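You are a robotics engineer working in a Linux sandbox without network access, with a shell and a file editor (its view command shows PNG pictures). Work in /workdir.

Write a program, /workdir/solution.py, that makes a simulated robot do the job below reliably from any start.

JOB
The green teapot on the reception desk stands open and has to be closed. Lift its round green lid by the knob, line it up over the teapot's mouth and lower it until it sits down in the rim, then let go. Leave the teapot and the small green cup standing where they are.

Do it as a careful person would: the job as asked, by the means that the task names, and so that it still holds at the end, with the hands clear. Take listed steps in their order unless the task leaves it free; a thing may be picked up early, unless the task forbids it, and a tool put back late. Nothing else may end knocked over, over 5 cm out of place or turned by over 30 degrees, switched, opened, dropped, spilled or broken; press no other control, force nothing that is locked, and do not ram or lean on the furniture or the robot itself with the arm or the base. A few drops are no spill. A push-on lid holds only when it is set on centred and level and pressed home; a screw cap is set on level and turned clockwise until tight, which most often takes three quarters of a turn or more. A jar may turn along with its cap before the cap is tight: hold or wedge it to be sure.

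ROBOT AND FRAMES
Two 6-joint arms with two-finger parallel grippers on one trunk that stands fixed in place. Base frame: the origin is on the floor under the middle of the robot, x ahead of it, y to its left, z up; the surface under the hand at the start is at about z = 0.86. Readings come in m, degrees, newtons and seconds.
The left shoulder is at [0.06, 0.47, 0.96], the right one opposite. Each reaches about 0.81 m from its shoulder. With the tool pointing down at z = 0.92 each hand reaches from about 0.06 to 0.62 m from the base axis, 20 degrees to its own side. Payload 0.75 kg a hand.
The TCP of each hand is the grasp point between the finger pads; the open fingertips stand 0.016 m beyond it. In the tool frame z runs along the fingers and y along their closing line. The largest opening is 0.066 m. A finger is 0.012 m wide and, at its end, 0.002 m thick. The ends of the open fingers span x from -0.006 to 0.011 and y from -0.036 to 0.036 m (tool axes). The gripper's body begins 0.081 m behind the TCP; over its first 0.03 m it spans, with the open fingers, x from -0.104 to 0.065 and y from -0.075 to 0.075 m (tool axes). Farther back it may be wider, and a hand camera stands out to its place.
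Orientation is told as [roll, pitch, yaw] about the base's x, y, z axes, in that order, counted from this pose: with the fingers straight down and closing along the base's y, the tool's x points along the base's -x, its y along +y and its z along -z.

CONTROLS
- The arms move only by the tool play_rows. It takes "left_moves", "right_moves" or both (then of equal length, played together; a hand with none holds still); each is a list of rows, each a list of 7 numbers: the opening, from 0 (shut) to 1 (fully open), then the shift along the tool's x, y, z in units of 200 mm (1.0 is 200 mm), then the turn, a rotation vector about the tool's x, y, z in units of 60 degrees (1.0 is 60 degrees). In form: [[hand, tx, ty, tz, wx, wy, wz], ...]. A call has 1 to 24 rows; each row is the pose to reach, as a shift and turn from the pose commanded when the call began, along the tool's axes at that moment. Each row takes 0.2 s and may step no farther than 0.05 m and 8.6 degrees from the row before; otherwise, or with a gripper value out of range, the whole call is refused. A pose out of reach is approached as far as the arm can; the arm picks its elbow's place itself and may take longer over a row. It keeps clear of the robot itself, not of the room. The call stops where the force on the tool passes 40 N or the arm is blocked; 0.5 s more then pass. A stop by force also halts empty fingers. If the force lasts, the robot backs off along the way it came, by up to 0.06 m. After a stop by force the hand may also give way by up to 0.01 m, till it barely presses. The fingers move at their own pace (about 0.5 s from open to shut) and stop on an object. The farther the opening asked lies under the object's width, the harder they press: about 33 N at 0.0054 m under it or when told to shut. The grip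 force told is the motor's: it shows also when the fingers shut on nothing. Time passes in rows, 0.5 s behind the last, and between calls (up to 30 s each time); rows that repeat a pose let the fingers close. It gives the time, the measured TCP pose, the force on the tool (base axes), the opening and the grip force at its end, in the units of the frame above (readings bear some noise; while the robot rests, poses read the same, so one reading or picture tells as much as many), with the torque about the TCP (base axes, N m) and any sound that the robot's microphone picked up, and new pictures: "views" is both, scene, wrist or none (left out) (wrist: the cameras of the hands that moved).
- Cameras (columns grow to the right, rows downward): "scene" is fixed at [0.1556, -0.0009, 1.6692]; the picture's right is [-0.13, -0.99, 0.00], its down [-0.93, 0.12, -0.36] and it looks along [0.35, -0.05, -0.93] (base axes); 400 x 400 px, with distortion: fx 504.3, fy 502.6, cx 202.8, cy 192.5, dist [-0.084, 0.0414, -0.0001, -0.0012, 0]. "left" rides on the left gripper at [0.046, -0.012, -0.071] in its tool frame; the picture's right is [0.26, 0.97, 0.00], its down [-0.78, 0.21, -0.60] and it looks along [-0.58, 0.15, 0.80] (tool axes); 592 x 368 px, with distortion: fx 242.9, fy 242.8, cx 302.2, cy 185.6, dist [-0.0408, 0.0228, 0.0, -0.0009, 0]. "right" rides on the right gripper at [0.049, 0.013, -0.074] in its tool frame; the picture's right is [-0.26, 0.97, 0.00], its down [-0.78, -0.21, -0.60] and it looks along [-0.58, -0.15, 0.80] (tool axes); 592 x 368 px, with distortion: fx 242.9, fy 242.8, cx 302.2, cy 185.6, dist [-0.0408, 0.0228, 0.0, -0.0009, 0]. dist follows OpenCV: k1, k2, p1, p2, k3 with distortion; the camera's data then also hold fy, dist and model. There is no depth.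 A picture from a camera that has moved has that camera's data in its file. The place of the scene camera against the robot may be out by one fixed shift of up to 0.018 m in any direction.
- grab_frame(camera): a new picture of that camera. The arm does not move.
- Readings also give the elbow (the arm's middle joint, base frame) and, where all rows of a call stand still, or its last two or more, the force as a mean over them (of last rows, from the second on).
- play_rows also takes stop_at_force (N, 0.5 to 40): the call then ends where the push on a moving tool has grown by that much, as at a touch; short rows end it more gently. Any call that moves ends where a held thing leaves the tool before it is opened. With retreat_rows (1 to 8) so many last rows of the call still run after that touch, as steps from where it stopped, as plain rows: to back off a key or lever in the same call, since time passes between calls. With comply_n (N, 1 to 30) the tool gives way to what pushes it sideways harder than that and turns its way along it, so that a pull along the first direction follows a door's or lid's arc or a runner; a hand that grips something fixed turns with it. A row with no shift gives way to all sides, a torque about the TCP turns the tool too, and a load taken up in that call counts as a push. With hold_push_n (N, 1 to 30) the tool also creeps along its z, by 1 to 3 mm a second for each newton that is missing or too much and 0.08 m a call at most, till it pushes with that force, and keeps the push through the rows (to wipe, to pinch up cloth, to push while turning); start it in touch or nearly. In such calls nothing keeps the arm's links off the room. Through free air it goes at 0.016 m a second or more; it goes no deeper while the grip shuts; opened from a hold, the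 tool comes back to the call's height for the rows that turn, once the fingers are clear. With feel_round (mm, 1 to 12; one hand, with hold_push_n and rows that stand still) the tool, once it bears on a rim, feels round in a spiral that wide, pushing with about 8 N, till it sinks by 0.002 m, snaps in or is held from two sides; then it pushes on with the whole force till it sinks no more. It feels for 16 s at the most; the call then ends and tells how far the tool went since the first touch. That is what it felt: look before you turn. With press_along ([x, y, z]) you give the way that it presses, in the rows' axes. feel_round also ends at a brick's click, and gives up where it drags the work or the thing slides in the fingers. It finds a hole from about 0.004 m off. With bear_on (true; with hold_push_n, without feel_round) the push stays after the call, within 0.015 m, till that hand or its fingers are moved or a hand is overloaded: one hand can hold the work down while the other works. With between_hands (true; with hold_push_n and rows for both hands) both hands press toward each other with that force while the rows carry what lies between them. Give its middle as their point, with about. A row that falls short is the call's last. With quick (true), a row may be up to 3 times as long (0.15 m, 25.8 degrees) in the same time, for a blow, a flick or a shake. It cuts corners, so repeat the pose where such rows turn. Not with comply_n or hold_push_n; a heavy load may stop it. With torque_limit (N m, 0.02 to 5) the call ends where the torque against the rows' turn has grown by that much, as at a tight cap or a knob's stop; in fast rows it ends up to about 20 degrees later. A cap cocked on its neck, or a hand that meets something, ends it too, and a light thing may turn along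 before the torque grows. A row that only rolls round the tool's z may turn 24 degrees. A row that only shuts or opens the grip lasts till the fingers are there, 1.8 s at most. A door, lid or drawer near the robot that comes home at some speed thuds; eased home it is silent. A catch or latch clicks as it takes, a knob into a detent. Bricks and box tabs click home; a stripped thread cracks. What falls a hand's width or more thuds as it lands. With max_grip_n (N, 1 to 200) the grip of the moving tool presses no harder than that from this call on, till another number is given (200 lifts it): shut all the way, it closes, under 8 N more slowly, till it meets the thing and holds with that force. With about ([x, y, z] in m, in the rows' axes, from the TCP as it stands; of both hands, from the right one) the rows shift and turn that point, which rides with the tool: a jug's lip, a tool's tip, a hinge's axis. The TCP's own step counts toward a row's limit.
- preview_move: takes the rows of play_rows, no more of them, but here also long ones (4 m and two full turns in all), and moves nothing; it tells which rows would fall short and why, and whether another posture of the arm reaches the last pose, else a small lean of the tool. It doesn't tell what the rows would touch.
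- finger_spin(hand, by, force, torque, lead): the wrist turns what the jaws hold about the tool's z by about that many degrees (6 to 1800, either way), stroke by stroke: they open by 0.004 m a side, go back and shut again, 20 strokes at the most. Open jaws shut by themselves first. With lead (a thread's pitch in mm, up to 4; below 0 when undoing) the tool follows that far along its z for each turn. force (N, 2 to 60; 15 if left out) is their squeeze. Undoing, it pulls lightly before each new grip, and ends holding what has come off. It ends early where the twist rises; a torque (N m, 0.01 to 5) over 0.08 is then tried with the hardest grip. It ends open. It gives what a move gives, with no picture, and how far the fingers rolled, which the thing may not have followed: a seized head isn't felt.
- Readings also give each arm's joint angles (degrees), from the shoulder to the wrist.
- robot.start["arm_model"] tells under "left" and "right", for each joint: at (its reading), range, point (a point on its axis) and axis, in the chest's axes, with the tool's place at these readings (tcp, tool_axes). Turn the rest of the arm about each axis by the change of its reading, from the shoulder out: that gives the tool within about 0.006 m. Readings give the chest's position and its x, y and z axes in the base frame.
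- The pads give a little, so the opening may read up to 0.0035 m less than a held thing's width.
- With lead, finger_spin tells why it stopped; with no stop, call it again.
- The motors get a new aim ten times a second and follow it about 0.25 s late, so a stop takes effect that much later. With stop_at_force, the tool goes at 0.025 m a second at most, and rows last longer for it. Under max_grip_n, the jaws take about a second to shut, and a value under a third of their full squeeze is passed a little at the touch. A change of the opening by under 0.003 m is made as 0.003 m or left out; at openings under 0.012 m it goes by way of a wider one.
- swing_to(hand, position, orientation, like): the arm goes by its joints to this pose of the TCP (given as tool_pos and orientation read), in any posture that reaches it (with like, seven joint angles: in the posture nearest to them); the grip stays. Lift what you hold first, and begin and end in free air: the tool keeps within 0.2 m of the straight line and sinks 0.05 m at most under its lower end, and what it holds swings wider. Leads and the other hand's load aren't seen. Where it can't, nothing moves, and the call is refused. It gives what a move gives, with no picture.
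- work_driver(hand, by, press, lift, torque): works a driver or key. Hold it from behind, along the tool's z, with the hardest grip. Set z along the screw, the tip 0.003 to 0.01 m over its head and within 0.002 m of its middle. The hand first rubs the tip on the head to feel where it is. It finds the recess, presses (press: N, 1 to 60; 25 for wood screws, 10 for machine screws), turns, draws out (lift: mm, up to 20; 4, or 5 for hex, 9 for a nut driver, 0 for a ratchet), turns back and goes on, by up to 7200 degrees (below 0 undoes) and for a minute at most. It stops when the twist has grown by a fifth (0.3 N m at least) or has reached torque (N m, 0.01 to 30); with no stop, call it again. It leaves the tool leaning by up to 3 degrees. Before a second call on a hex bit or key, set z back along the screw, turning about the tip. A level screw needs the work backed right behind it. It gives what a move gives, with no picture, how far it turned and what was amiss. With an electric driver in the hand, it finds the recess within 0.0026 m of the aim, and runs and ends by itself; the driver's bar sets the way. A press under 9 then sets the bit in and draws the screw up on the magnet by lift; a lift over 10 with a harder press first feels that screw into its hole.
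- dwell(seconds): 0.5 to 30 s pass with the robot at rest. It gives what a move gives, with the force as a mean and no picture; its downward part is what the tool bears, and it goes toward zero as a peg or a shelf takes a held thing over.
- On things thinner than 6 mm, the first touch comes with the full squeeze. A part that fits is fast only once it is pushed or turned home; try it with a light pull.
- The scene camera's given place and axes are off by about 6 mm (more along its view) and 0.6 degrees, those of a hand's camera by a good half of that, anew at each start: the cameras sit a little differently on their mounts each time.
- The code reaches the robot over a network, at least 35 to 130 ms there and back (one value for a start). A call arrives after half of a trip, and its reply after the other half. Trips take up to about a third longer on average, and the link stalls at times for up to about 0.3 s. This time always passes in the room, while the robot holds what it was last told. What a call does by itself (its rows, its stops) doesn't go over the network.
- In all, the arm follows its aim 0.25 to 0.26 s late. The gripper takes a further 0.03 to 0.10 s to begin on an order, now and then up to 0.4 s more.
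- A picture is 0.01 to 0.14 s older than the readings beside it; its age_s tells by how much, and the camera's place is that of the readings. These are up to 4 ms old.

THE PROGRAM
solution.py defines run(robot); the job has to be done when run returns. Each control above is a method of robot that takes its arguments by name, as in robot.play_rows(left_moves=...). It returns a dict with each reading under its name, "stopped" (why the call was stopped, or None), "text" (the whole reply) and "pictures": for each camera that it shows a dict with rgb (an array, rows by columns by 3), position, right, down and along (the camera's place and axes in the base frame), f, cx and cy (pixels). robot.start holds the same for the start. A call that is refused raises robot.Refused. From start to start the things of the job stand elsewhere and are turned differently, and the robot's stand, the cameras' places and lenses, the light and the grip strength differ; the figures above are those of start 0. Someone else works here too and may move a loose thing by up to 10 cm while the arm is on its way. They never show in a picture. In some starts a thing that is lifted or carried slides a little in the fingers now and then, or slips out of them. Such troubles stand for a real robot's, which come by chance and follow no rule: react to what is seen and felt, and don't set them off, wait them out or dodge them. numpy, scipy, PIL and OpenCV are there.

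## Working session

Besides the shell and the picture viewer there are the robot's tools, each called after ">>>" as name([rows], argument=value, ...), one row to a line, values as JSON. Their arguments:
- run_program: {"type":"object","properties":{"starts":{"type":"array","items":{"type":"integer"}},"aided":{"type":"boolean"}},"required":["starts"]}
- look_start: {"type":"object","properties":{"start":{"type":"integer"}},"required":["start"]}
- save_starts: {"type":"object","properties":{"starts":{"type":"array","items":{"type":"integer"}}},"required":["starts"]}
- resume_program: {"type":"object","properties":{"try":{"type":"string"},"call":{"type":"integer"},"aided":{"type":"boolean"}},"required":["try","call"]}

Start 0 reads:
time: 0.0
left_tool_pos: [0.2803, 0.076, 1.0934]
left_orientation: [0.6, 0.3, 0.0]
left_contact_force: [0.4, -0.5, 0.8]
left_torque: [0.06, 0.03, -0.04]
left_gripper_width: 0.066
left_finger_force: 0.0
left_joint angles: [60.8, 21.0, 0.0, 54.6, 0.0, 105.1, 60.7]
left_elbow: [0.1401, 0.3279, 1.219]
right_tool_pos: [0.3555, -0.2214, 1.0534]
right_orientation: [-0.6, 0.6, 0.1]
right_contact_force: [0.2, 0.6, 1.1]
right_torque: [-0.04, 0.03, -0.02]
right_gripper_width: 0.066
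right_finger_force: 0.1
right_joint angles: [40.1, 5.7, 0.0, 84.2, -0.1, 91.0, 40.0]
right_elbow: [0.128, -0.4131, 1.2529]
chest position: [-0.0002, -0.0002, 0.9601]
chest axes: [[1.0, -0.0002, 0.0], [0.0002, 1.0, 0.0], [0.0, 0.0, 1.0]]
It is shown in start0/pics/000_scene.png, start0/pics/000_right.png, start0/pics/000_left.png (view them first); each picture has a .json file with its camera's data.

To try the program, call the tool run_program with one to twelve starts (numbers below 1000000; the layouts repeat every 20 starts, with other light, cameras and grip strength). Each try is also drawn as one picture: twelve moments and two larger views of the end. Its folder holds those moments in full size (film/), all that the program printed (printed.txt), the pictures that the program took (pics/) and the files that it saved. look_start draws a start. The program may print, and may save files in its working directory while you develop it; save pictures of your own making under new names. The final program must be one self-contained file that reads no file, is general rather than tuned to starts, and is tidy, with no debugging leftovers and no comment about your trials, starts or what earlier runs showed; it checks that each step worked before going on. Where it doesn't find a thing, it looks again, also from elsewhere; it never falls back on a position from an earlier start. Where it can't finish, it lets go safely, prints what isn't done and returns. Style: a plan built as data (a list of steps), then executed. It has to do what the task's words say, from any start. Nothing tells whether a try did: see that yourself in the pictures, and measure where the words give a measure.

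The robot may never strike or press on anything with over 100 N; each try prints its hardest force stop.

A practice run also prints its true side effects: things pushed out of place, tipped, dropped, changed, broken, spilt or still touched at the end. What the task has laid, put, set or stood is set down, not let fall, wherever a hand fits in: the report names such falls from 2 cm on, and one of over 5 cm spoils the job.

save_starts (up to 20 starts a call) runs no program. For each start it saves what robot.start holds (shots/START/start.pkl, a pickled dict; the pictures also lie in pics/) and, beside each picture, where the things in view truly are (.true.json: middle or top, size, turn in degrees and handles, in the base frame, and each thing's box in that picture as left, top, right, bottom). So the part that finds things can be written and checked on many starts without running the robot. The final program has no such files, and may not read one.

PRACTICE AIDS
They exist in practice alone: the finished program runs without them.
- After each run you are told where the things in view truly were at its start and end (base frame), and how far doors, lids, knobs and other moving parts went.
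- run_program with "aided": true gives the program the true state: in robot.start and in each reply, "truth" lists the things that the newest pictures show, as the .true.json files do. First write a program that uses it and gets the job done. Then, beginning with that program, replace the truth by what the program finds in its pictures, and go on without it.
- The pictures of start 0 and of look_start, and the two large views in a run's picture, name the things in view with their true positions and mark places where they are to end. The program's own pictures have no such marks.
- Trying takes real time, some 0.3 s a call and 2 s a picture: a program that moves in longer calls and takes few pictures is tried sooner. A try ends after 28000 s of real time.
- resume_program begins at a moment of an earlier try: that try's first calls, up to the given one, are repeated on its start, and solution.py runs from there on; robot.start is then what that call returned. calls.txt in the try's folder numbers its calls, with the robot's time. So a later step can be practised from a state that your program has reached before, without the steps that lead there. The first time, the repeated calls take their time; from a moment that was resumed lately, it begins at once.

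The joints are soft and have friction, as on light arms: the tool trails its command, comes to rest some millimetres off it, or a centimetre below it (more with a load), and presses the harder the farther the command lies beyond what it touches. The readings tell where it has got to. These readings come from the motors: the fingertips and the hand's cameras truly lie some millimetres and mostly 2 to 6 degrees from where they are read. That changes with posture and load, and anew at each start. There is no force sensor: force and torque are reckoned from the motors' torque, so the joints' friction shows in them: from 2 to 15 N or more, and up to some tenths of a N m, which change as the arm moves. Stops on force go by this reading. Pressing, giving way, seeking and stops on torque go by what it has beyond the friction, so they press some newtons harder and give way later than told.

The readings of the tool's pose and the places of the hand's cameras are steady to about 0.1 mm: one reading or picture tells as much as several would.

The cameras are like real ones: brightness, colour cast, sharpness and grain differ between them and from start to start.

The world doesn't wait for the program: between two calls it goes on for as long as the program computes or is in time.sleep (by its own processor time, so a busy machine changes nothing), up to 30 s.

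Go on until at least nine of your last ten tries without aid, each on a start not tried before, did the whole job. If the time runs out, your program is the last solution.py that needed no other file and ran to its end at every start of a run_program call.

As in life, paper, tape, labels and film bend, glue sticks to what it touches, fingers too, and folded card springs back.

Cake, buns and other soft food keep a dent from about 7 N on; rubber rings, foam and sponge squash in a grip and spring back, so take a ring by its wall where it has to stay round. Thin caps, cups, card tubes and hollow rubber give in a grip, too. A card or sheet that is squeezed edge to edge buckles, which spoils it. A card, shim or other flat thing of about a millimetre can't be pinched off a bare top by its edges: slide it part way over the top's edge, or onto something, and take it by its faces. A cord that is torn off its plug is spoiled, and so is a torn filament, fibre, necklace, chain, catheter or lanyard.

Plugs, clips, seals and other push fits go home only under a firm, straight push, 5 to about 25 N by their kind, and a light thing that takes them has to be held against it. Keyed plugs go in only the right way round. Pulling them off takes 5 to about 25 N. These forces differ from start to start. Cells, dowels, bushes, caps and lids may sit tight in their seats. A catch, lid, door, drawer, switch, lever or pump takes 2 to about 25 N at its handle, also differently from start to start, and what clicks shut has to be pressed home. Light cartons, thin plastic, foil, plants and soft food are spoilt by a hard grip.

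```bash
cd /workdir; ls -laR . | head -50; cat start0/pics/*.json
```

```text
.:
total 16
drwxr-xr-x  4 agent agent 4096 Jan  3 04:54 .
drwxr-xr-x 22 root  root  4096 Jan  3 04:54 ..
drwxr-xr-x  2 agent agent 4096 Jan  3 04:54 pics
drwxr-xr-x  3 agent agent 4096 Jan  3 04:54 start0

./pics:
total 8
drwxr-xr-x 2 agent agent 4096 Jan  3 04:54 .
drwxr-xr-x 4 agent agent 4096 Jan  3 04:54 ..

./start0:
total 12
drwxr-xr-x 3 agent agent 4096 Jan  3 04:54 .
drwxr-xr-x 4 agent agent 4096 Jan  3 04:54 ..
drwxr-xr-x 2 agent agent 4096 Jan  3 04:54 pics

./start0/pics:
total 840
drwxr-xr-x 2 agent agent   4096 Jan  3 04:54 .
drwxr-xr-x 3 agent agent   4096 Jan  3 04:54 ..
-rw-r--r-- 1 agent agent    271 Jan  1  1970 000_left.json
-rw-r--r-- 1 agent agent 269092 Jan  1  1970 000_left.png
-rw-r--r-- 1 agent agent    276 Jan  1  1970 000_right.json
-rw-r--r-- 1 agent agent 311591 Jan  1  1970 000_right.png
-rw-r--r-- 1 agent agent    279 Jan  1  1970 000_scene.json
-rw-r--r-- 1 agent agent 252480 Jan  1  1970 000_scene.png
{"position": [0.2339, 0.0639, 1.1629], "right": [-0.2571, 0.9664, 0.0102], "down": [0.779, 0.2009, 0.594], "along": [0.572, 0.1607, -0.8044], "f": 242.9, "cx": 302.2, "cy": 185.6, "fy": 242.8, "dist": [-0.0408, 0.0228, 0.0, -0.0009, 0], "model": "radial", "age_s": 0.021}{"position": [0.3079, -0.2089, 1.1262], "right": [0.2536, 0.9672, -0.0137], "down": [0.7817, -0.1967, 0.5918], "along": [0.5697, -0.1608, -0.806], "f": 242.9, "cx": 302.2, "cy": 185.6, "fy": 242.8, "dist": [-0.0408, 0.0228, 0.0, -0.0009, 0], "model": "radial", "age_s": 0.039}{"position": [0.1556, -0.0009, 1.6692], "right": [-0.1305, -0.9914, 0.0], "down": [-0.9258, 0.1219, -0.3579], "along": [0.3548, -0.0467, -0.9338], "f": 504.3, "cx": 202.8, "cy": 192.5, "fy": 502.6, "dist": [-0.084, 0.0414, -0.0001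, -0.0012, 0], "model": "radial", "age_s": 0.039}
```

View /workdir/start0/pics/000_scene.png

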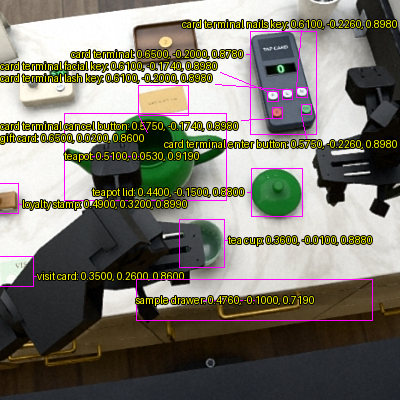

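View /workdir/start0/pics/000_right.png

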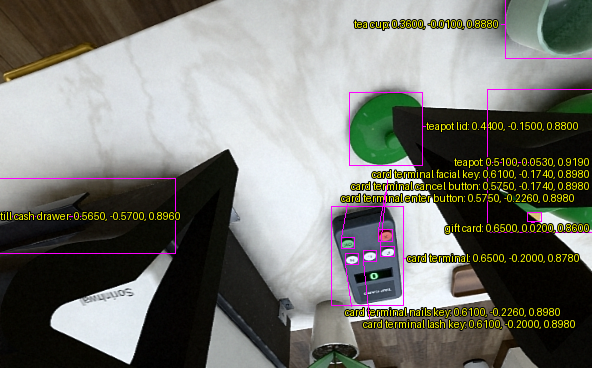

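View /workdir/start0/pics/000_left.png

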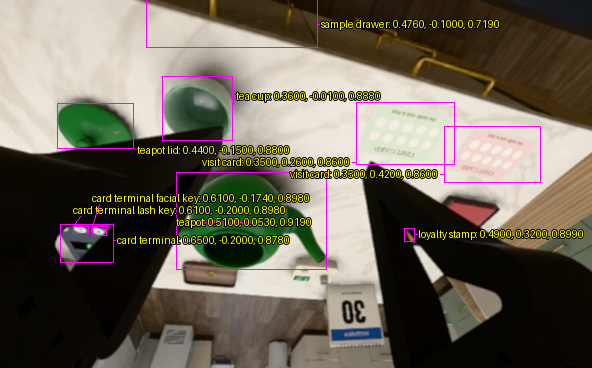

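>>> save_starts(starts=[0,1,2,3,4,5,6,7,8,9,10,11,12,13,14,15,16,17,18,19])

```text
shots/0: start.pkl, pics/000_scene.true.json, pics/000_right.true.json, pics/000_left.true.json
shots/1: start.pkl, pics/000_scene.true.json, pics/000_right.true.json, pics/000_left.true.json
shots/2: start.pkl, pics/000_scene.true.json, pics/000_right.true.json, pics/000_left.true.json
shots/3: start.pkl, pics/000_scene.true.json, pics/000_right.true.json, pics/000_left.true.json
shots/4: start.pkl, pics/000_scene.true.json, pics/000_right.true.json, pics/000_left.true.json
shots/5: start.pkl, pics/000_scene.true.json, pics/000_right.true.json, pics/000_left.true.json
shots/6: start.pkl, pics/000_scene.true.json, pics/000_right.true.json, pics/000_left.true.json
shots/7: start.pkl, pics/000_scene.true.json, pics/000_right.true.json, pics/000_left.true.json
shots/8: start.pkl, pics/000_scene.true.json, pics/000_right.true.json, pics/000_left.true.json
shots/9: start.pkl, pics/000_scene.true.json, pics/000_right.true.json, pics/000_left.true.json
shots/10: start.pkl, pics/000_scene.true.json, pics/000_right.true.json, pics/000_left.true.json
shots/11: start.pkl, pics/000_scene.true.json, pics/000_right.true.json, pics/000_left.true.json
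shots/12: start.pkl, pics/000_scene.true.json, pics/000_right.true.json, pics/000_left.true.json
shots/13: start.pkl, pics/000_scene.true.json, pics/000_right.true.json, pics/000_left.true.json
shots/14: start.pkl, pics/000_scene.true.json, pics/000_right.true.json, pics/000_left.true.json
shots/15: start.pkl, pics/000_scene.true.json, pics/000_right.true.json, pics/000_left.true.json
shots/16: start.pkl, pics/000_scene.true.json, pics/000_right.true.json, pics/000_left.true.json
shots/17: start.pkl, pics/000_scene.true.json, pics/000_right.true.json, pics/000_left.true.json
shots/18: start.pkl, pics/000_scene.true.json, pics/000_right.true.json, pics/000_left.true.json
shots/19: start.pkl, pics/000_scene.true.json, pics/000_right.true.json, pics/000_left.true.json
```

```bash
cd /workdir; ls shots/0 shots/0/pics; cat shots/0/pics/000_scene.true.json; echo; python3 -c "
import pickle
d=pickle.load(open('shots/0/start.pkl','rb'))
for k,v in d.items():
    if k=='pictures':
        for c,p in v.items(): print(c,{a:(b if a!='rgb' else b.shape) for a,b in p.items()})
    else: print(k,repr(v))
"; nproc; python3 -c "import cv2,scipy,numpy;print(cv2.__version__,scipy.__version__,numpy.__version__)"; pip list 2>/dev/null
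```

```text
shots/0:
pics
start.pkl

shots/0/pics:
000_left.json
000_left.png
000_left.true.json
000_right.json
000_right.png
000_right.true.json
000_scene.json
000_scene.png
000_scene.true.json
{"time_s": 0.0, "things": [{"name": "teapot lid", "centre": [0.44, -0.15, 0.88], "size": [0.086, 0.086, 0.04], "yaw": -90.0, "tilt": 0, "foot_top_z": [0.86, 0.9], "handles": [[0.44, -0.15, 0.896]], "box": [251, 168, 302, 216]}, {"name": "teapot", "centre": [0.51, 0.053, 0.919], "size": [0.253, 0.14, 0.119], "yaw": -90.0, "tilt": 0, "foot_top_z": [0.86, 0.979], "handles": [[0.51, -0.067, 0.928]], "box": [64, 113, 226, 200]}, {"name": "tea cup", "centre": [0.36, -0.01, 0.888], "size": [0.072, 0.068, 0.055], "yaw": -90.0, "tilt": 0, "foot_top_z": [0.86, 0.915], "box": [179, 219, 224, 267]}, {"name": "card terminal enter button", "centre": [0.575, -0.226, 0.898], "handles": [[0.575, -0.226, 0.9]], "moves": "slides", "axis": [0.0, 0.0, -1.0], "now": -0.0, "shut_open": [0.0, 0.003], "box": [301, 104, 311, 114]}, {"name": "card terminal cancel button", "centre": [0.575, -0.174, 0.898], "handles": [[0.575, -0.174, 0.9]], "moves": "slides", "axis": [0.0, 0.0, -1.0], "now": -0.0, "shut_open": [0.0, 0.003], "box": [272, 107, 282, 118]}, {"name": "card terminal nails key", "centre": [0.61, -0.226, 0.898], "handles": [[0.61, -0.226, 0.9]], "moves": "slides", "axis": [0.0, 0.0, -1.0], "now": -0.0, "shut_open": [0.0, 0.003], "box": [296, 87, 307, 97]}, {"name": "card terminal lash key", "centre": [0.61, -0.2, 0.898], "handles": [[0.61, -0.2, 0.9]], "moves": "slides", "axis": [0.0, 0.0, -1.0], "now": -0.0, "shut_open": [0.0, 0.003], "box": [282, 89, 292, 99]}, {"name": "visit card", "centre": [0.35, 0.26, 0.86], "size": [0.12, 0.08, 0.001], "yaw": -87.0, "tilt": 0, "foot_top_z": [0.86, 0.861],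 "box": [-1, 256, 33, 286]}, {"name": "card terminal facial key", "centre": [0.61, -0.174, 0.898], "handles": [[0.61, -0.174, 0.9]], "moves": "slides", "axis": [0.0, 0.0, -1.0], "now": -0.0, "shut_open": [0.0, 0.003], "box": [267, 91, 278, 101]}, {"name": "card terminal", "centre": [0.65, -0.2, 0.878], "size": [0.085, 0.2, 0.035], "yaw": -90.0, "tilt": 0, "foot_top_z": [0.86, 0.895], "box": [250, 31, 316, 134]}, {"name": "sample drawer", "centre": [0.476, -0.1, 0.719], "handles": [[0.258, -0.1, 0.766]], "moves": "slides", "axis": [-1.0, 0.0, 0.0], "now": 0.0, "shut_open": [0.0, 0.39], "box": [136, 279, 372, 320]}, {"name": "loyalty stamp", "centre": [0.49, 0.32, 0.899], "size": [0.062, 0.032, 0.078], "yaw": -90.0, "tilt": 0, "foot_top_z": [0.86, 0.938], "handles": [[0.49, 0.32, 0.921]], "box": [-9, 183, 18, 213]}, {"name": "visit card", "centre": [0.35, 0.42, 0.86], "size": [0.12, 0.08, 0.001], "yaw": -90.0, "tilt": 0, "foot_top_z": [0.86, 0.861]}, {"name": "gift card", "centre": [0.65, 0.02, 0.86], "size": [0.086, 0.054, 0.001], "yaw": -85.0, "tilt": 0, "foot_top_z": [0.86, 0.861], "box": [138, 85, 188, 115]}, {"name": "till cash drawer", "centre": [0.565, -0.57, 0.896], "handles": [[0.396, -0.57, 0.916]], "moves": "slides", "axis": [-1.0, 0.0, 0.0], "now": 0.0, "shut_open": [0.0, 0.3]}]}
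stopped None
text 'time: 0.0\nleft_tool_pos: [0.2803, 0.076, 1.0934]\nleft_orientation: [0.6, 0.3, 0.0]\nleft_contact_force: [0.4, -0.5, 0.8]\nleft_torque: [0.06, 0.03, -0.04]\nleft_gripper_width: 0.066\nleft_finger_force: 0.0\nleft_joint angles: [60.8, 21.0, 0.0, 54.6, 0.0, 105.1, 60.7]\nleft_elbow: [0.1401, 0.3279, 1.219]\nright_tool_pos: [0.3555, -0.2214, 1.0534]\nright_orientation: [-0.6, 0.6, 0.1]\nright_contact_force: [0.2, 0.6, 1.1]\nright_torque: [-0.04, 0.03, -0.02]\nright_gripper_width: 0.066\nright_finger_force: 0.1\nright_joint angles: [40.1, 5.7, 0.0, 84.2, -0.1, 91.0, 40.0]\nright_elbow: [0.128, -0.4131, 1.2529]\nchest position: [-0.0002, -0.0002, 0.9601]\nchest axes: [[1.0, -0.0002, 0.0], [0.0002, 1.0, 0.0], [0.0, 0.0, 1.0]]'
time 0.0
left_tool_pos [0.2803, 0.076, 1.0934]
left_orientation [0.6, 0.3, 0.0]
left_contact_force [0.4, -0.5, 0.8]
left_torque [0.06, 0.03, -0.04]
left_gripper_width 0.066
left_finger_force 0.0
left_joint angles [60.8, 21.0, 0.0, 54.6, 0.0, 105.1, 60.7]
left_elbow [0.1401, 0.3279, 1.219]
right_tool_pos [0.3555, -0.2214, 1.0534]
right_orientation [-0.6, 0.6, 0.1]
right_contact_force [0.2, 0.6, 1.1]
right_torque [-0.04, 0.03, -0.02]
right_gripper_width 0.066
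right_finger_force 0.1
right_joint angles [40.1, 5.7, 0.0, 84.2, -0.1, 91.0, 40.0]
right_elbow [0.128, -0.4131, 1.2529]
chest position [-0.0002, -0.0002, 0.9601]
chest axes [[1.0, -0.0002, 0.0], [0.0002, 1.0, 0.0], [0.0, 0.0, 1.0]]
scene {'position': array([ 1.5560e-01, -9.0000e-04,  1.6692e+00]), 'right': array([-0.1305, -0.9914,  0.    ]), 'down': array([-0.9258,  0.1219, -0.3579]), 'along': array([ 0.3548, -0.0467, -0.9338]), 'f': 504.3, 'cx': 202.8, 'cy': 192.5, 'fy': 502.6, 'dist': array([-0.084 ,  0.0414, -0.0001, -0.0012,  0.    ]), 'model': 'radial', 'age_s': 0.039, 'rgb': (400, 400, 3)}
right {'position': array([ 0.3079, -0.2089,  1.1262]), 'right': array([ 0.2536,  0.9672, -0.0137]), 'down': array([ 0.7817, -0.1967,  0.5918]), 'along': array([ 0.5697, -0.1608, -0.806 ]), 'f': 242.9, 'cx': 302.2, 'cy': 185.6, 'fy': 242.8, 'dist': array([-0.0408,  0.0228,  0.    , -0.0009,  0.    ]), 'model': 'radial', 'age_s': 0.039, 'rgb': (368, 592, 3)}
left {'position': array([0.2339, 0.0639, 1.1629]), 'right': array([-0.2571,  0.9664,  0.0102]), 'down': array([0.779 , 0.2009, 0.594 ]), 'along': array([ 0.572 ,  0.1607, -0.8044]), 'f': 242.9, 'cx': 302.2, 'cy': 185.6, 'fy': 242.8, 'dist': array([-0.0408,  0.0228,  0.    , -0.0009,  0.    ]), 'model': 'radial', 'age_s': 0.021, 'rgb': (368, 592, 3)}
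arm_model {'left': {'at': [60.79, 21.01, 0.0, 54.63, 0.03, 105.07, 60.75], 'range': [[-175.0, 175.0], [-104.0, 70.0], [0.0, 0.0], [2.0, 178.0], [-175.0, 175.0], [-105.0, 126.0], [-175.0, 175.0]], 'point': [[0.06, 0.47, -0.048], [0.06, 0.47, 0.0], [0.06, 0.47, 0.0], [0.1396, 0.3276, 0.2587], [0.2342, 0.1585, 0.3083], [0.2815, 0.0739, 0.3331], [0.2808, 0.075, 0.2284]], 'axis': [[0.0, 0.0, -1.0], [0.8728, 0.488, 0.0], [0.0, 0.0, 0.0], [0.8728, 0.488, 0.0], [-0.4728, 0.8456, -0.248], [0.8729, 0.4879, -0.0005], [0.0065, -0.0106, 0.9999]], 'slides': [False, False, False, False, False, False, False], 'tcp': [0.2802, 0.076, 0.1334], 'tool_axes': [[-1.0, 0.0001, 0.0057], [0.0001, 0.9999, 0.0106], [-0.0057, 0.0106, -0.9999]]}, 'right': {'at': [40.15, 5.71, 0.0, 84.16, -0.08, 90.97, 40.03], 'range': [[-175.0, 175.0], [-104.0, 70.0], [0.0, 0.0], [2.0, 178.0], [-175.0, 175.0], [-105.0, 126.0], [-175.0, 175.0]], 'point': [[0.06, -0.47, -0.0481], [0.06, -0.47, 0.0], [0.06, -0.47, 0.0], [0.1281, -0.4125, 0.2926], [0.281, -0.2836, 0.293], [0.3574, -0.2191, 0.2932], [0.3563, -0.2202, 0.1885]], 'axis': [[0.0, 0.0, 1.0], [-0.6448, 0.7644, 0.0], [0.0, 0.0, 0.0], [-0.6448, 0.7644, 0.0], [0.7644, 0.6448, 0.0022], [-0.6448, 0.7644, -0.0013], [-0.0104, -0.0105, -0.9999]], 'slides': [False, False, False, False, False, False, False], 'tcp': [0.3554, -0.2212, 0.0935], 'tool_axes': [[-1.0, -0.0012, 0.0096], [-0.0013, 0.9999, -0.0105], [-0.0096, -0.0105, -0.9999]]}}
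2
4.12.0 1.16.1 2.3.5
```

```bash
cd /workdir; python3 -c "
import json,pickle
from PIL import Image
import numpy as np
for s in range(20):
    d=pickle.load(open(f'shots/{s}/start.pkl','rb'))
    seen={}
    for c in ['scene','left','right']:
        t=json.load(open(f'shots/{s}/pics/000_{c}.true.json'))
        t=t if isinstance(t,list) else t.get('things',t)
        for o in t:
            if 'tea' in o['name']: seen[o['name']]={k:v for k,v in o.items() if k not in('box','name')}
    print(s,d['left_tool_pos'],d['right_tool_pos'],d['pictures']['scene']['position'])
    for k in sorted(seen): print('   ',k,seen[k])
ims=[np.array(Image.open(f'shots/{s}/pics/000_scene.png').convert('RGB')) for s in range(20)]
print([i.shape for i in ims])
Image.fromarray(np.vstack([np.hstack(ims[i*5:i*5+5]) for i in range(4)])).save('pics/all_scene.png')
"
```

```text
0 [0.2803, 0.076, 1.0934] [0.3555, -0.2214, 1.0534] [ 1.5560e-01 -9.0000e-04  1.6692e+00]
    tea cup {'centre': [0.36, -0.01, 0.888], 'size': [0.072, 0.068, 0.055], 'yaw': -90.0, 'tilt': 0, 'foot_top_z': [0.86, 0.915]}
    teapot {'centre': [0.51, 0.053, 0.919], 'size': [0.253, 0.14, 0.119], 'yaw': -90.0, 'tilt': 0, 'foot_top_z': [0.86, 0.979], 'handles': [[0.51, -0.067, 0.928]]}
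    teapot lid {'centre': [0.44, -0.15, 0.88], 'size': [0.086, 0.086, 0.04], 'yaw': -90.0, 'tilt': 0, 'foot_top_z': [0.86, 0.9], 'handles': [[0.44, -0.15, 0.896]]}
1 [0.319, 0.154, 1.0538] [0.274, -0.0948, 1.1078] [0.4785 0.0919 1.7323]
    tea cup {'centre': [0.31, 0.09, 0.888], 'size': [0.072, 0.068, 0.055], 'yaw': -90.0, 'tilt': 0, 'foot_top_z': [0.86, 0.915]}
    teapot {'centre': [0.46, 0.153, 0.919], 'size': [0.253, 0.14, 0.119], 'yaw': -90.0, 'tilt': 0, 'foot_top_z': [0.86, 0.979], 'handles': [[0.46, 0.033, 0.928]]}
    teapot lid {'centre': [0.39, -0.05, 0.88], 'size': [0.086, 0.086, 0.04], 'yaw': -90.0, 'tilt': 0, 'foot_top_z': [0.86, 0.9], 'handles': [[0.39, -0.05, 0.896]]}
2 [0.275, 0.0932, 1.0543] [0.3226, -0.1453, 1.0538] [0.5001 0.0522 1.7187]
    tea cup {'centre': [0.36, 0.04, 0.888], 'size': [0.072, 0.068, 0.055], 'yaw': -90.0, 'tilt': 0, 'foot_top_z': [0.86, 0.915]}
    teapot {'centre': [0.51, 0.104, 0.919], 'size': [0.253, 0.14, 0.119], 'yaw': -90.0, 'tilt': 0, 'foot_top_z': [0.86, 0.979], 'handles': [[0.51, -0.017, 0.928]]}
    teapot lid {'centre': [0.44, -0.1, 0.88], 'size': [0.086, 0.086, 0.04], 'yaw': -90.0, 'tilt': 0, 'foot_top_z': [0.86, 0.9], 'handles': [[0.44, -0.1, 0.896]]}
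3 [0.282, 0.0695, 1.0819] [0.3169, -0.1573, 1.0532] [0.5375 0.2086 1.6649]
    tea cup {'centre': [0.36, -0.01, 0.888], 'size': [0.072, 0.068, 0.055], 'yaw': -90.0, 'tilt': 0, 'foot_top_z': [0.86, 0.915]}
    teapot {'centre': [0.51, 0.054, 0.919], 'size': [0.253, 0.14, 0.119], 'yaw': -90.0, 'tilt': 0, 'foot_top_z': [0.86, 0.979], 'handles': [[0.51, -0.067, 0.928]]}
    teapot lid {'centre': [0.44, -0.15, 0.88], 'size': [0.086, 0.086, 0.04], 'yaw': -90.0, 'tilt': 0, 'foot_top_z': [0.86, 0.9], 'handles': [[0.44, -0.15, 0.896]]}
4 [0.3346, 0.1172, 1.0527] [0.3599, -0.2134, 1.0531] [0.4026 0.1154 1.6997]
    tea cup {'centre': [0.41, -0.01, 0.888], 'size': [0.072, 0.068, 0.055], 'yaw': -90.0, 'tilt': 0, 'foot_top_z': [0.86, 0.915]}
    teapot {'centre': [0.56, 0.054, 0.919], 'size': [0.253, 0.14, 0.119], 'yaw': -90.0, 'tilt': 0, 'foot_top_z': [0.86, 0.979], 'handles': [[0.56, -0.067, 0.928]]}
    teapot lid {'centre': [0.49, -0.15, 0.88], 'size': [0.086, 0.086, 0.04], 'yaw': -90.0, 'tilt': 0, 'foot_top_z': [0.86, 0.9], 'handles': [[0.49, -0.15, 0.896]]}
5 [0.2838, 0.0619, 1.0524] [0.3018, -0.1859, 1.1146] [ 0.5616 -0.02    1.7061]
    tea cup {'centre': [0.41, -0.01, 0.888], 'size': [0.072, 0.068, 0.055], 'yaw': -90.0, 'tilt': 0, 'foot_top_z': [0.86, 0.915]}
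    teapot {'centre': [0.56, 0.054, 0.919], 'size': [0.253, 0.14, 0.119], 'yaw': -90.0, 'tilt': 0, 'foot_top_z': [0.86, 0.979], 'handles': [[0.56, -0.067, 0.928]]}
    teapot lid {'centre': [0.49, -0.15, 0.88], 'size': [0.086, 0.086, 0.04], 'yaw': -90.0, 'tilt': 0, 'foot_top_z': [0.86, 0.9], 'handles': [[0.49, -0.15, 0.896]]}
6 [0.2992, 0.1895, 1.0891] [0.2888, -0.029, 1.0529] [0.6543 0.1645 1.705 ]
    tea cup {'centre': [0.36, 0.14, 0.888], 'size': [0.072, 0.068, 0.055], 'yaw': -90.0, 'tilt': 0, 'foot_top_z': [0.86, 0.915]}
    teapot {'centre': [0.51, 0.204, 0.919], 'size': [0.253, 0.14, 0.119], 'yaw': -90.0, 'tilt': 0, 'foot_top_z': [0.86, 0.979], 'handles': [[0.51, 0.083, 0.928]]}
    teapot lid {'centre': [0.44, 0.0, 0.88], 'size': [0.086, 0.086, 0.04], 'yaw': -90.0, 'tilt': 0, 'foot_top_z': [0.86, 0.9], 'handles': [[0.44, 0.0, 0.896]]}
7 [0.3148, 0.1644, 1.0542] [0.3287, -0.7186, 1.0918] [ 0.7281 -0.2969  1.9041]
    tea cup {'centre': [0.41, 0.04, 0.888], 'size': [0.072, 0.068, 0.055], 'yaw': -90.0, 'tilt': 0, 'foot_top_z': [0.86, 0.915]}
    teapot {'centre': [0.56, 0.103, 0.919], 'size': [0.253, 0.14, 0.119], 'yaw': -90.0, 'tilt': 0, 'foot_top_z': [0.86, 0.979], 'handles': [[0.56, -0.017, 0.928]]}
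    teapot lid {'centre': [0.49, -0.1, 0.88], 'size': [0.086, 0.086, 0.04], 'yaw': -90.0, 'tilt': 0, 'foot_top_z': [0.86, 0.9], 'handles': [[0.49, -0.1, 0.896]]}
8 [0.2846, 0.0558, 1.0527] [0.3499, -0.2291, 1.054] [ 0.2998 -0.0775  1.7049]
    tea cup {'centre': [0.31, -0.01, 0.888], 'size': [0.072, 0.068, 0.055], 'yaw': -90.0, 'tilt': 0, 'foot_top_z': [0.86, 0.915]}
    teapot {'centre': [0.46, 0.053, 0.919], 'size': [0.253, 0.14, 0.119], 'yaw': -90.0, 'tilt': 0, 'foot_top_z': [0.86, 0.979], 'handles': [[0.46, -0.067, 0.928]]}
    teapot lid {'centre': [0.39, -0.15, 0.88], 'size': [0.086, 0.086, 0.04], 'yaw': -90.0, 'tilt': 0, 'foot_top_z': [0.86, 0.9], 'handles': [[0.39, -0.15, 0.896]]}
9 [0.278, 0.0835, 1.0953] [0.3464, -0.2345, 1.0536] [ 0.6227 -0.0526  1.6828]
    tea cup {'centre': [0.41, -0.01, 0.888], 'size': [0.072, 0.068, 0.055], 'yaw': -90.0, 'tilt': 0, 'foot_top_z': [0.86, 0.915]}
    teapot {'centre': [0.56, 0.053, 0.919], 'size': [0.253, 0.14, 0.119], 'yaw': -90.0, 'tilt': 0, 'foot_top_z': [0.86, 0.979], 'handles': [[0.56, -0.067, 0.928]]}
    teapot lid {'centre': [0.49, -0.15, 0.88], 'size': [0.086, 0.086, 0.04], 'yaw': -90.0, 'tilt': 0, 'foot_top_z': [0.86, 0.9], 'handles': [[0.49, -0.15, 0.896]]}
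10 [0.2783, 0.0829, 1.0526] [0.4219, -0.3426, 1.0548] [ 0.6759 -0.1026  1.6728]
    tea cup {'centre': [0.41, -0.06, 0.888], 'size': [0.072, 0.068, 0.055], 'yaw': -90.0, 'tilt': 0, 'foot_top_z': [0.86, 0.915]}
    teapot {'centre': [0.56, 0.003, 0.919], 'size': [0.253, 0.14, 0.119], 'yaw': -90.0, 'tilt': 0, 'foot_top_z': [0.86, 0.979], 'handles': [[0.56, -0.117, 0.928]]}
    teapot lid {'centre': [0.49, -0.2, 0.88], 'size': [0.086, 0.086, 0.04], 'yaw': -90.0, 'tilt': 0, 'foot_top_z': [0.86, 0.9], 'handles': [[0.49, -0.2, 0.896]]}
11 [0.2877, 0.0364, 1.0519] [0.294, -0.1974, 1.1406] [0.2885 0.0045 1.7124]
    tea cup {'centre': [0.31, -0.06, 0.888], 'size': [0.072, 0.068, 0.055], 'yaw': -90.0, 'tilt': 0, 'foot_top_z': [0.86, 0.915]}
    teapot {'centre': [0.46, 0.003, 0.919], 'size': [0.253, 0.14, 0.119], 'yaw': -90.0, 'tilt': 0, 'foot_top_z': [0.86, 0.979], 'handles': [[0.46, -0.117, 0.928]]}
    teapot lid {'centre': [0.39, -0.2, 0.88], 'size': [0.086, 0.086, 0.04], 'yaw': -90.0, 'tilt': 0, 'foot_top_z': [0.86, 0.9], 'handles': [[0.39, -0.2, 0.896]]}
12 [0.2658, 0.1158, 1.0811] [0.262, -0.1245, 1.1086] [0.2303 0.0036 1.7214]
    tea cup {'centre': [0.31, 0.04, 0.888], 'size': [0.072, 0.068, 0.055], 'yaw': -90.0, 'tilt': 0, 'foot_top_z': [0.86, 0.915]}
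    teapot {'centre': [0.46, 0.104, 0.919], 'size': [0.253, 0.14, 0.119], 'yaw': -90.0, 'tilt': 0, 'foot_top_z': [0.86, 0.979], 'handles': [[0.46, -0.017, 0.928]]}
    teapot lid {'centre': [0.39, -0.1, 0.88], 'size': [0.086, 0.086, 0.04], 'yaw': -90.0, 'tilt': 0, 'foot_top_z': [0.86, 0.9], 'handles': [[0.39, -0.1, 0.896]]}
13 [0.3172, 0.1583, 1.0534] [0.3294, -0.1287, 1.053] [0.461  0.0823 1.7255]
    tea cup {'centre': [0.31, 0.09, 0.888], 'size': [0.072, 0.068, 0.055], 'yaw': -90.0, 'tilt': 0, 'foot_top_z': [0.86, 0.915]}
    teapot {'centre': [0.46, 0.154, 0.919], 'size': [0.253, 0.14, 0.119], 'yaw': -90.0, 'tilt': 0, 'foot_top_z': [0.86, 0.979], 'handles': [[0.46, 0.033, 0.928]]}
    teapot lid {'centre': [0.39, -0.05, 0.88], 'size': [0.086, 0.086, 0.04], 'yaw': -90.0, 'tilt': 0, 'foot_top_z': [0.86, 0.9], 'handles': [[0.39, -0.05, 0.896]]}
14 [0.285, 0.0542, 1.0524] [0.3061, -0.1789, 1.1077] [ 0.5082 -0.3099  1.6643]
    tea cup {'centre': [0.41, -0.06, 0.888], 'size': [0.072, 0.068, 0.055], 'yaw': -90.0, 'tilt': 0, 'foot_top_z': [0.86, 0.915]}
    teapot {'centre': [0.56, 0.003, 0.919], 'size': [0.253, 0.14, 0.119], 'yaw': -90.0, 'tilt': 0, 'foot_top_z': [0.86, 0.979], 'handles': [[0.56, -0.117, 0.928]]}
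    teapot lid {'centre': [0.49, -0.2, 0.88], 'size': [0.086, 0.086, 0.04], 'yaw': -90.0, 'tilt': 0, 'foot_top_z': [0.86, 0.9], 'handles': [[0.49, -0.2, 0.896]]}
15 [0.3273, 0.1359, 1.0537] [0.271, -0.1026, 1.088] [ 0.5697 -0.1101  1.6874]
    tea cup {'centre': [0.36, 0.04, 0.888], 'size': [0.072, 0.068, 0.055], 'yaw': -90.0, 'tilt': 0, 'foot_top_z': [0.86, 0.915]}
    teapot {'centre': [0.51, 0.103, 0.919], 'size': [0.253, 0.14, 0.119], 'yaw': -90.0, 'tilt': 0, 'foot_top_z': [0.86, 0.979], 'handles': [[0.51, -0.017, 0.928]]}
    teapot lid {'centre': [0.44, -0.1, 0.88], 'size': [0.086, 0.086, 0.04], 'yaw': -90.0, 'tilt': 0, 'foot_top_z': [0.86, 0.9], 'handles': [[0.44, -0.1, 0.896]]}
16 [0.2822, 0.0673, 1.0528] [0.3091, -0.1729, 1.1109] [0.4959 0.0821 1.7095]
    tea cup {'centre': [0.41, -0.01, 0.888], 'size': [0.072, 0.068, 0.055], 'yaw': -90.0, 'tilt': 0, 'foot_top_z': [0.86, 0.915]}
    teapot {'centre': [0.56, 0.054, 0.919], 'size': [0.253, 0.14, 0.119], 'yaw': -90.0, 'tilt': 0, 'foot_top_z': [0.86, 0.979], 'handles': [[0.56, -0.067, 0.928]]}
    teapot lid {'centre': [0.49, -0.15, 0.88], 'size': [0.086, 0.086, 0.04], 'yaw': -90.0, 'tilt': 0, 'foot_top_z': [0.86, 0.9], 'handles': [[0.49, -0.15, 0.896]]}
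17 [0.3525, 0.2249, 1.0537] [0.369, -0.6634, 1.0446] [ 0.546  -0.1212  1.9593]
    tea cup {'centre': [0.41, 0.14, 0.888], 'size': [0.072, 0.068, 0.055], 'yaw': -90.0, 'tilt': 0, 'foot_top_z': [0.86, 0.915]}
    teapot {'centre': [0.56, 0.204, 0.919], 'size': [0.253, 0.14, 0.119], 'yaw': -90.0, 'tilt': 0, 'foot_top_z': [0.86, 0.979], 'handles': [[0.56, 0.083, 0.928]]}
    teapot lid {'centre': [0.49, 0.0, 0.88], 'size': [0.086, 0.086, 0.04], 'yaw': -90.0, 'tilt': 0, 'foot_top_z': [0.86, 0.9], 'handles': [[0.49, 0.0, 0.896]]}
18 [0.3051, 0.1816, 1.0934] [0.3325, -0.1222, 1.0533] [0.3804 0.0287 1.7355]
    tea cup {'centre': [0.31, 0.09, 0.888], 'size': [0.072, 0.068, 0.055], 'yaw': -90.0, 'tilt': 0, 'foot_top_z': [0.86, 0.915]}
    teapot {'centre': [0.46, 0.153, 0.919], 'size': [0.253, 0.14, 0.119], 'yaw': -90.0, 'tilt': 0, 'foot_top_z': [0.86, 0.979], 'handles': [[0.46, 0.033, 0.928]]}
    teapot lid {'centre': [0.39, -0.05, 0.88], 'size': [0.086, 0.086, 0.04], 'yaw': -90.0, 'tilt': 0, 'foot_top_z': [0.86, 0.9], 'handles': [[0.39, -0.05, 0.896]]}
19 [0.2738, 0.2254, 1.1527] [0.2809, -0.0731, 1.0944] [0.5575 0.1201 1.7204]
    tea cup {'centre': [0.31, 0.14, 0.888], 'size': [0.072, 0.068, 0.055], 'yaw': -90.0, 'tilt': 0, 'foot_top_z': [0.86, 0.915]}
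    teapot {'centre': [0.46, 0.204, 0.919], 'size': [0.253, 0.14, 0.119], 'yaw': -90.0, 'tilt': 0, 'foot_top_z': [0.86, 0.979], 'handles': [[0.46, 0.083, 0.928]]}
    teapot lid {'centre': [0.39, 0.0, 0.88], 'size': [0.086, 0.086, 0.04], 'yaw': -90.0, 'tilt': 0, 'foot_top_z': [0.86, 0.9], 'handles': [[0.39, 0.0, 0.896]]}
[(400, 400, 3), (400, 400, 3), (400, 400, 3), (400, 400, 3), (400, 400, 3), (400, 400, 3), (400, 400, 3), (400, 400, 3), (400, 400, 3), (400, 400, 3), (400, 400, 3), (400, 400, 3), (400, 400, 3), (400, 400, 3), (400, 400, 3), (400, 400, 3), (400, 400, 3), (400, 400, 3), (400, 400, 3), (400, 400, 3)]
```

View /workdir/pics/all_scene.png

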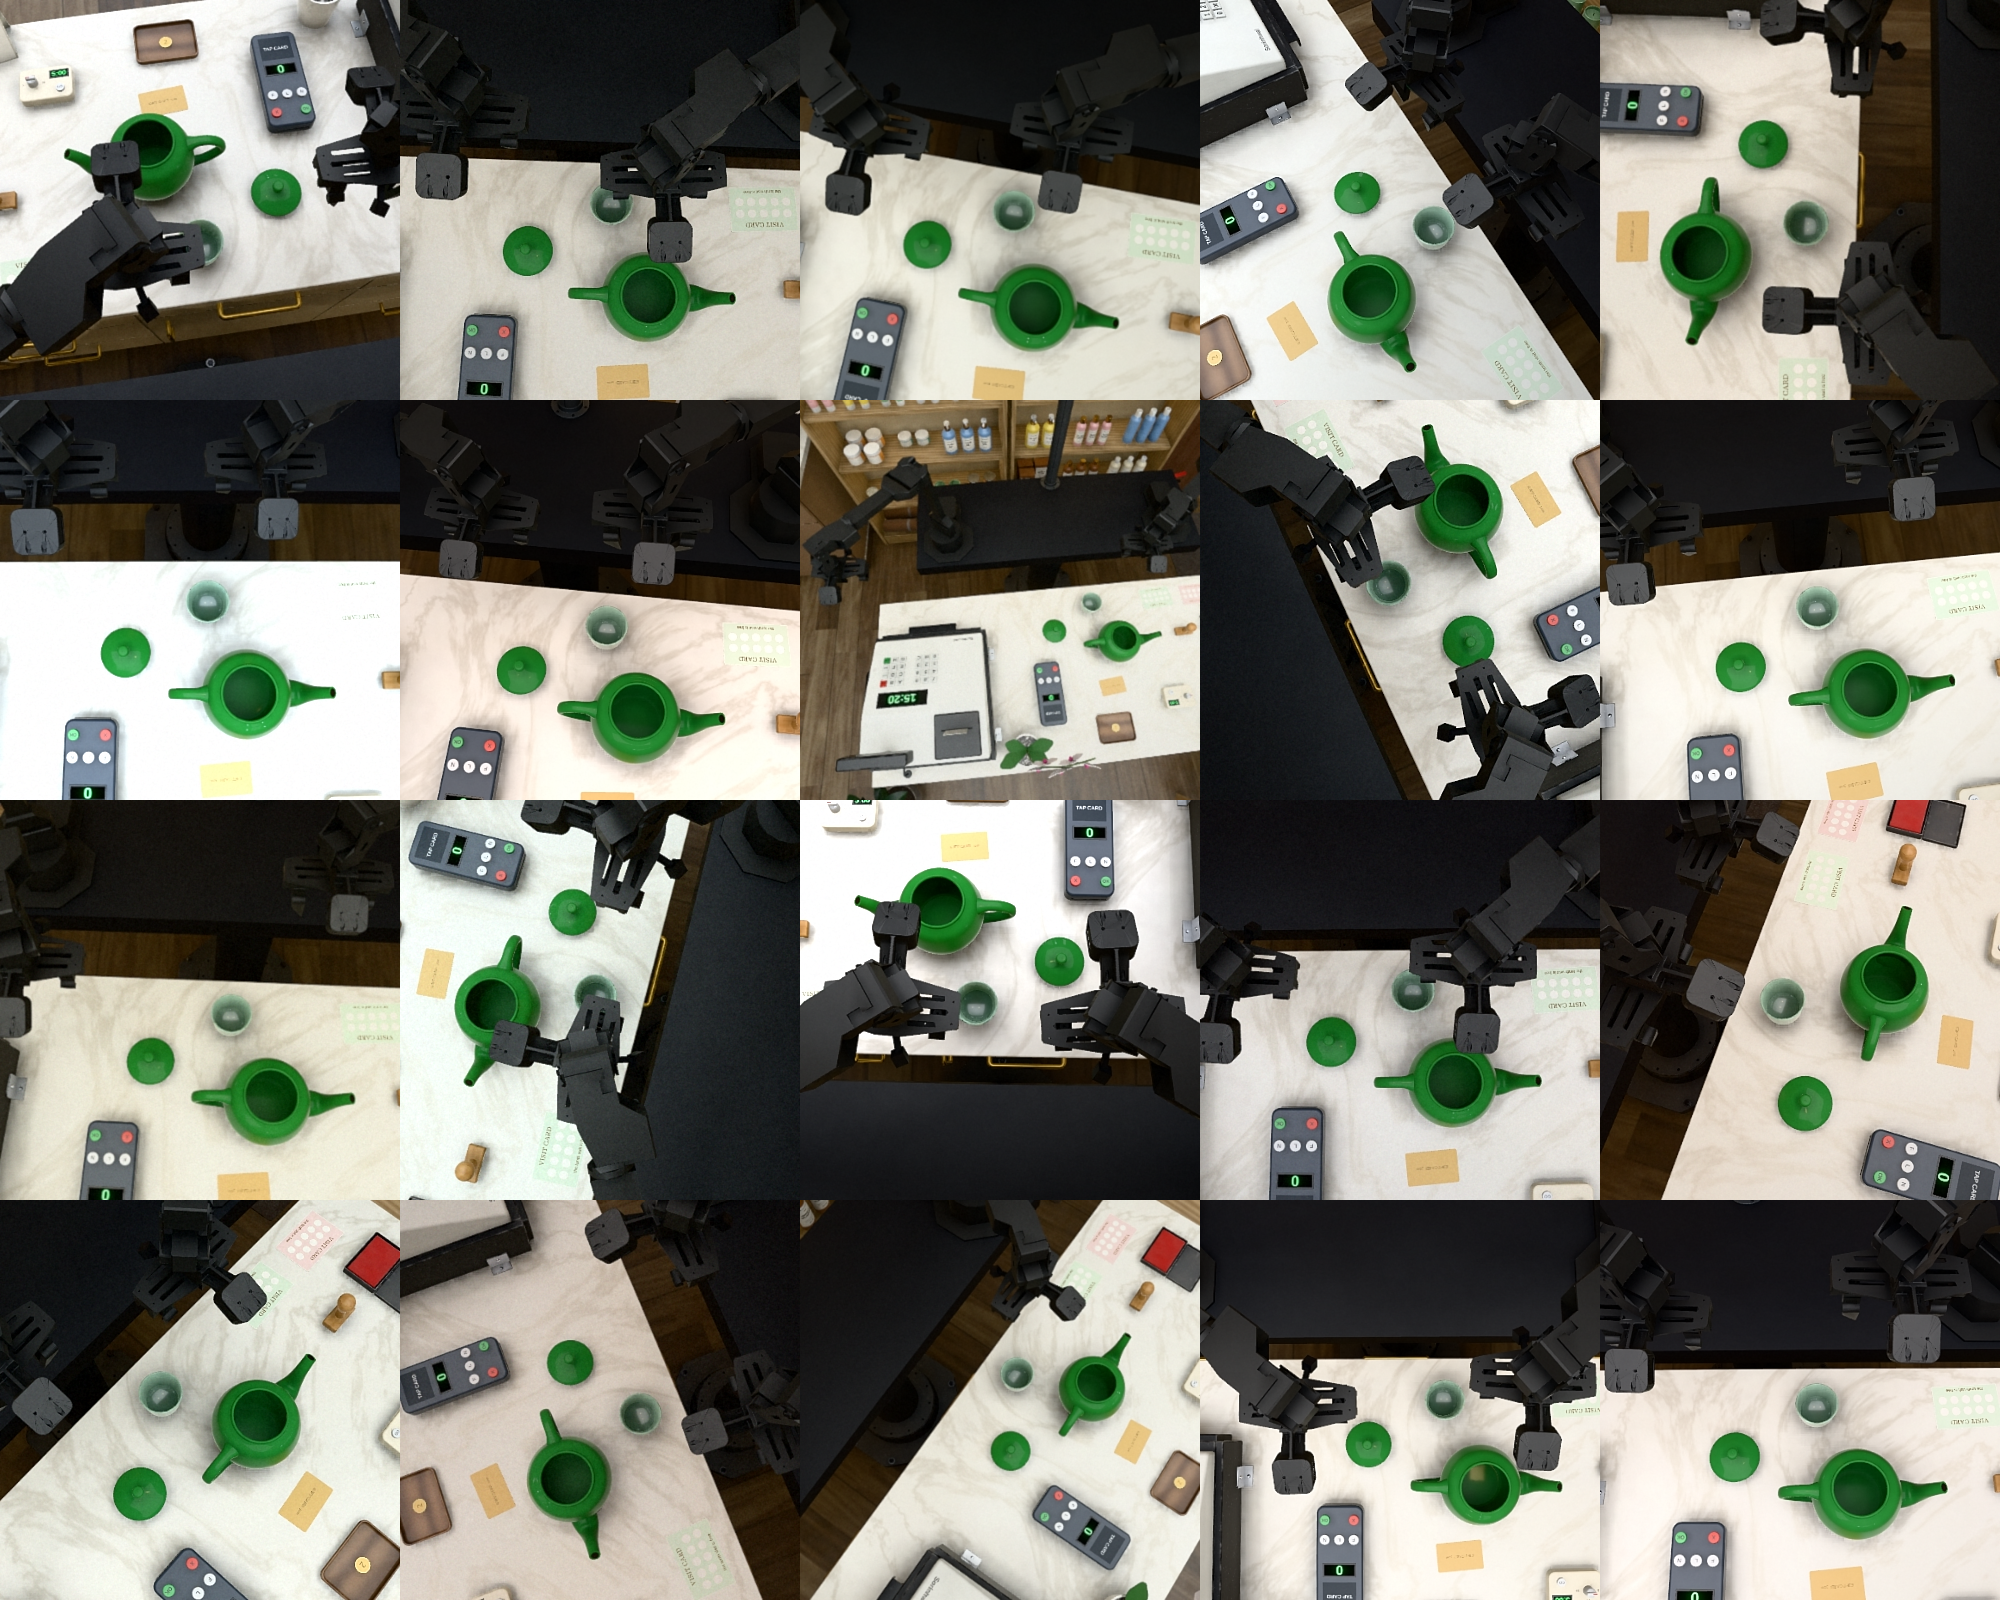

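```bash
cd /workdir; python3 -c "
from PIL import Image
import numpy as np
for c in ['left','right']:
    ims=[np.array(Image.open(f'shots/{s}/pics/000_{c}.png').convert('RGB')) for s in range(20)]
    print(set(i.shape for i in ims))
    Image.fromarray(np.vstack([np.hstack(ims[i*4:i*4+4]) for i in range(5)])).save(f'pics/all_{c}.png')
"
```

```text
{(368, 592, 3)}
{(368, 592, 3)}
```

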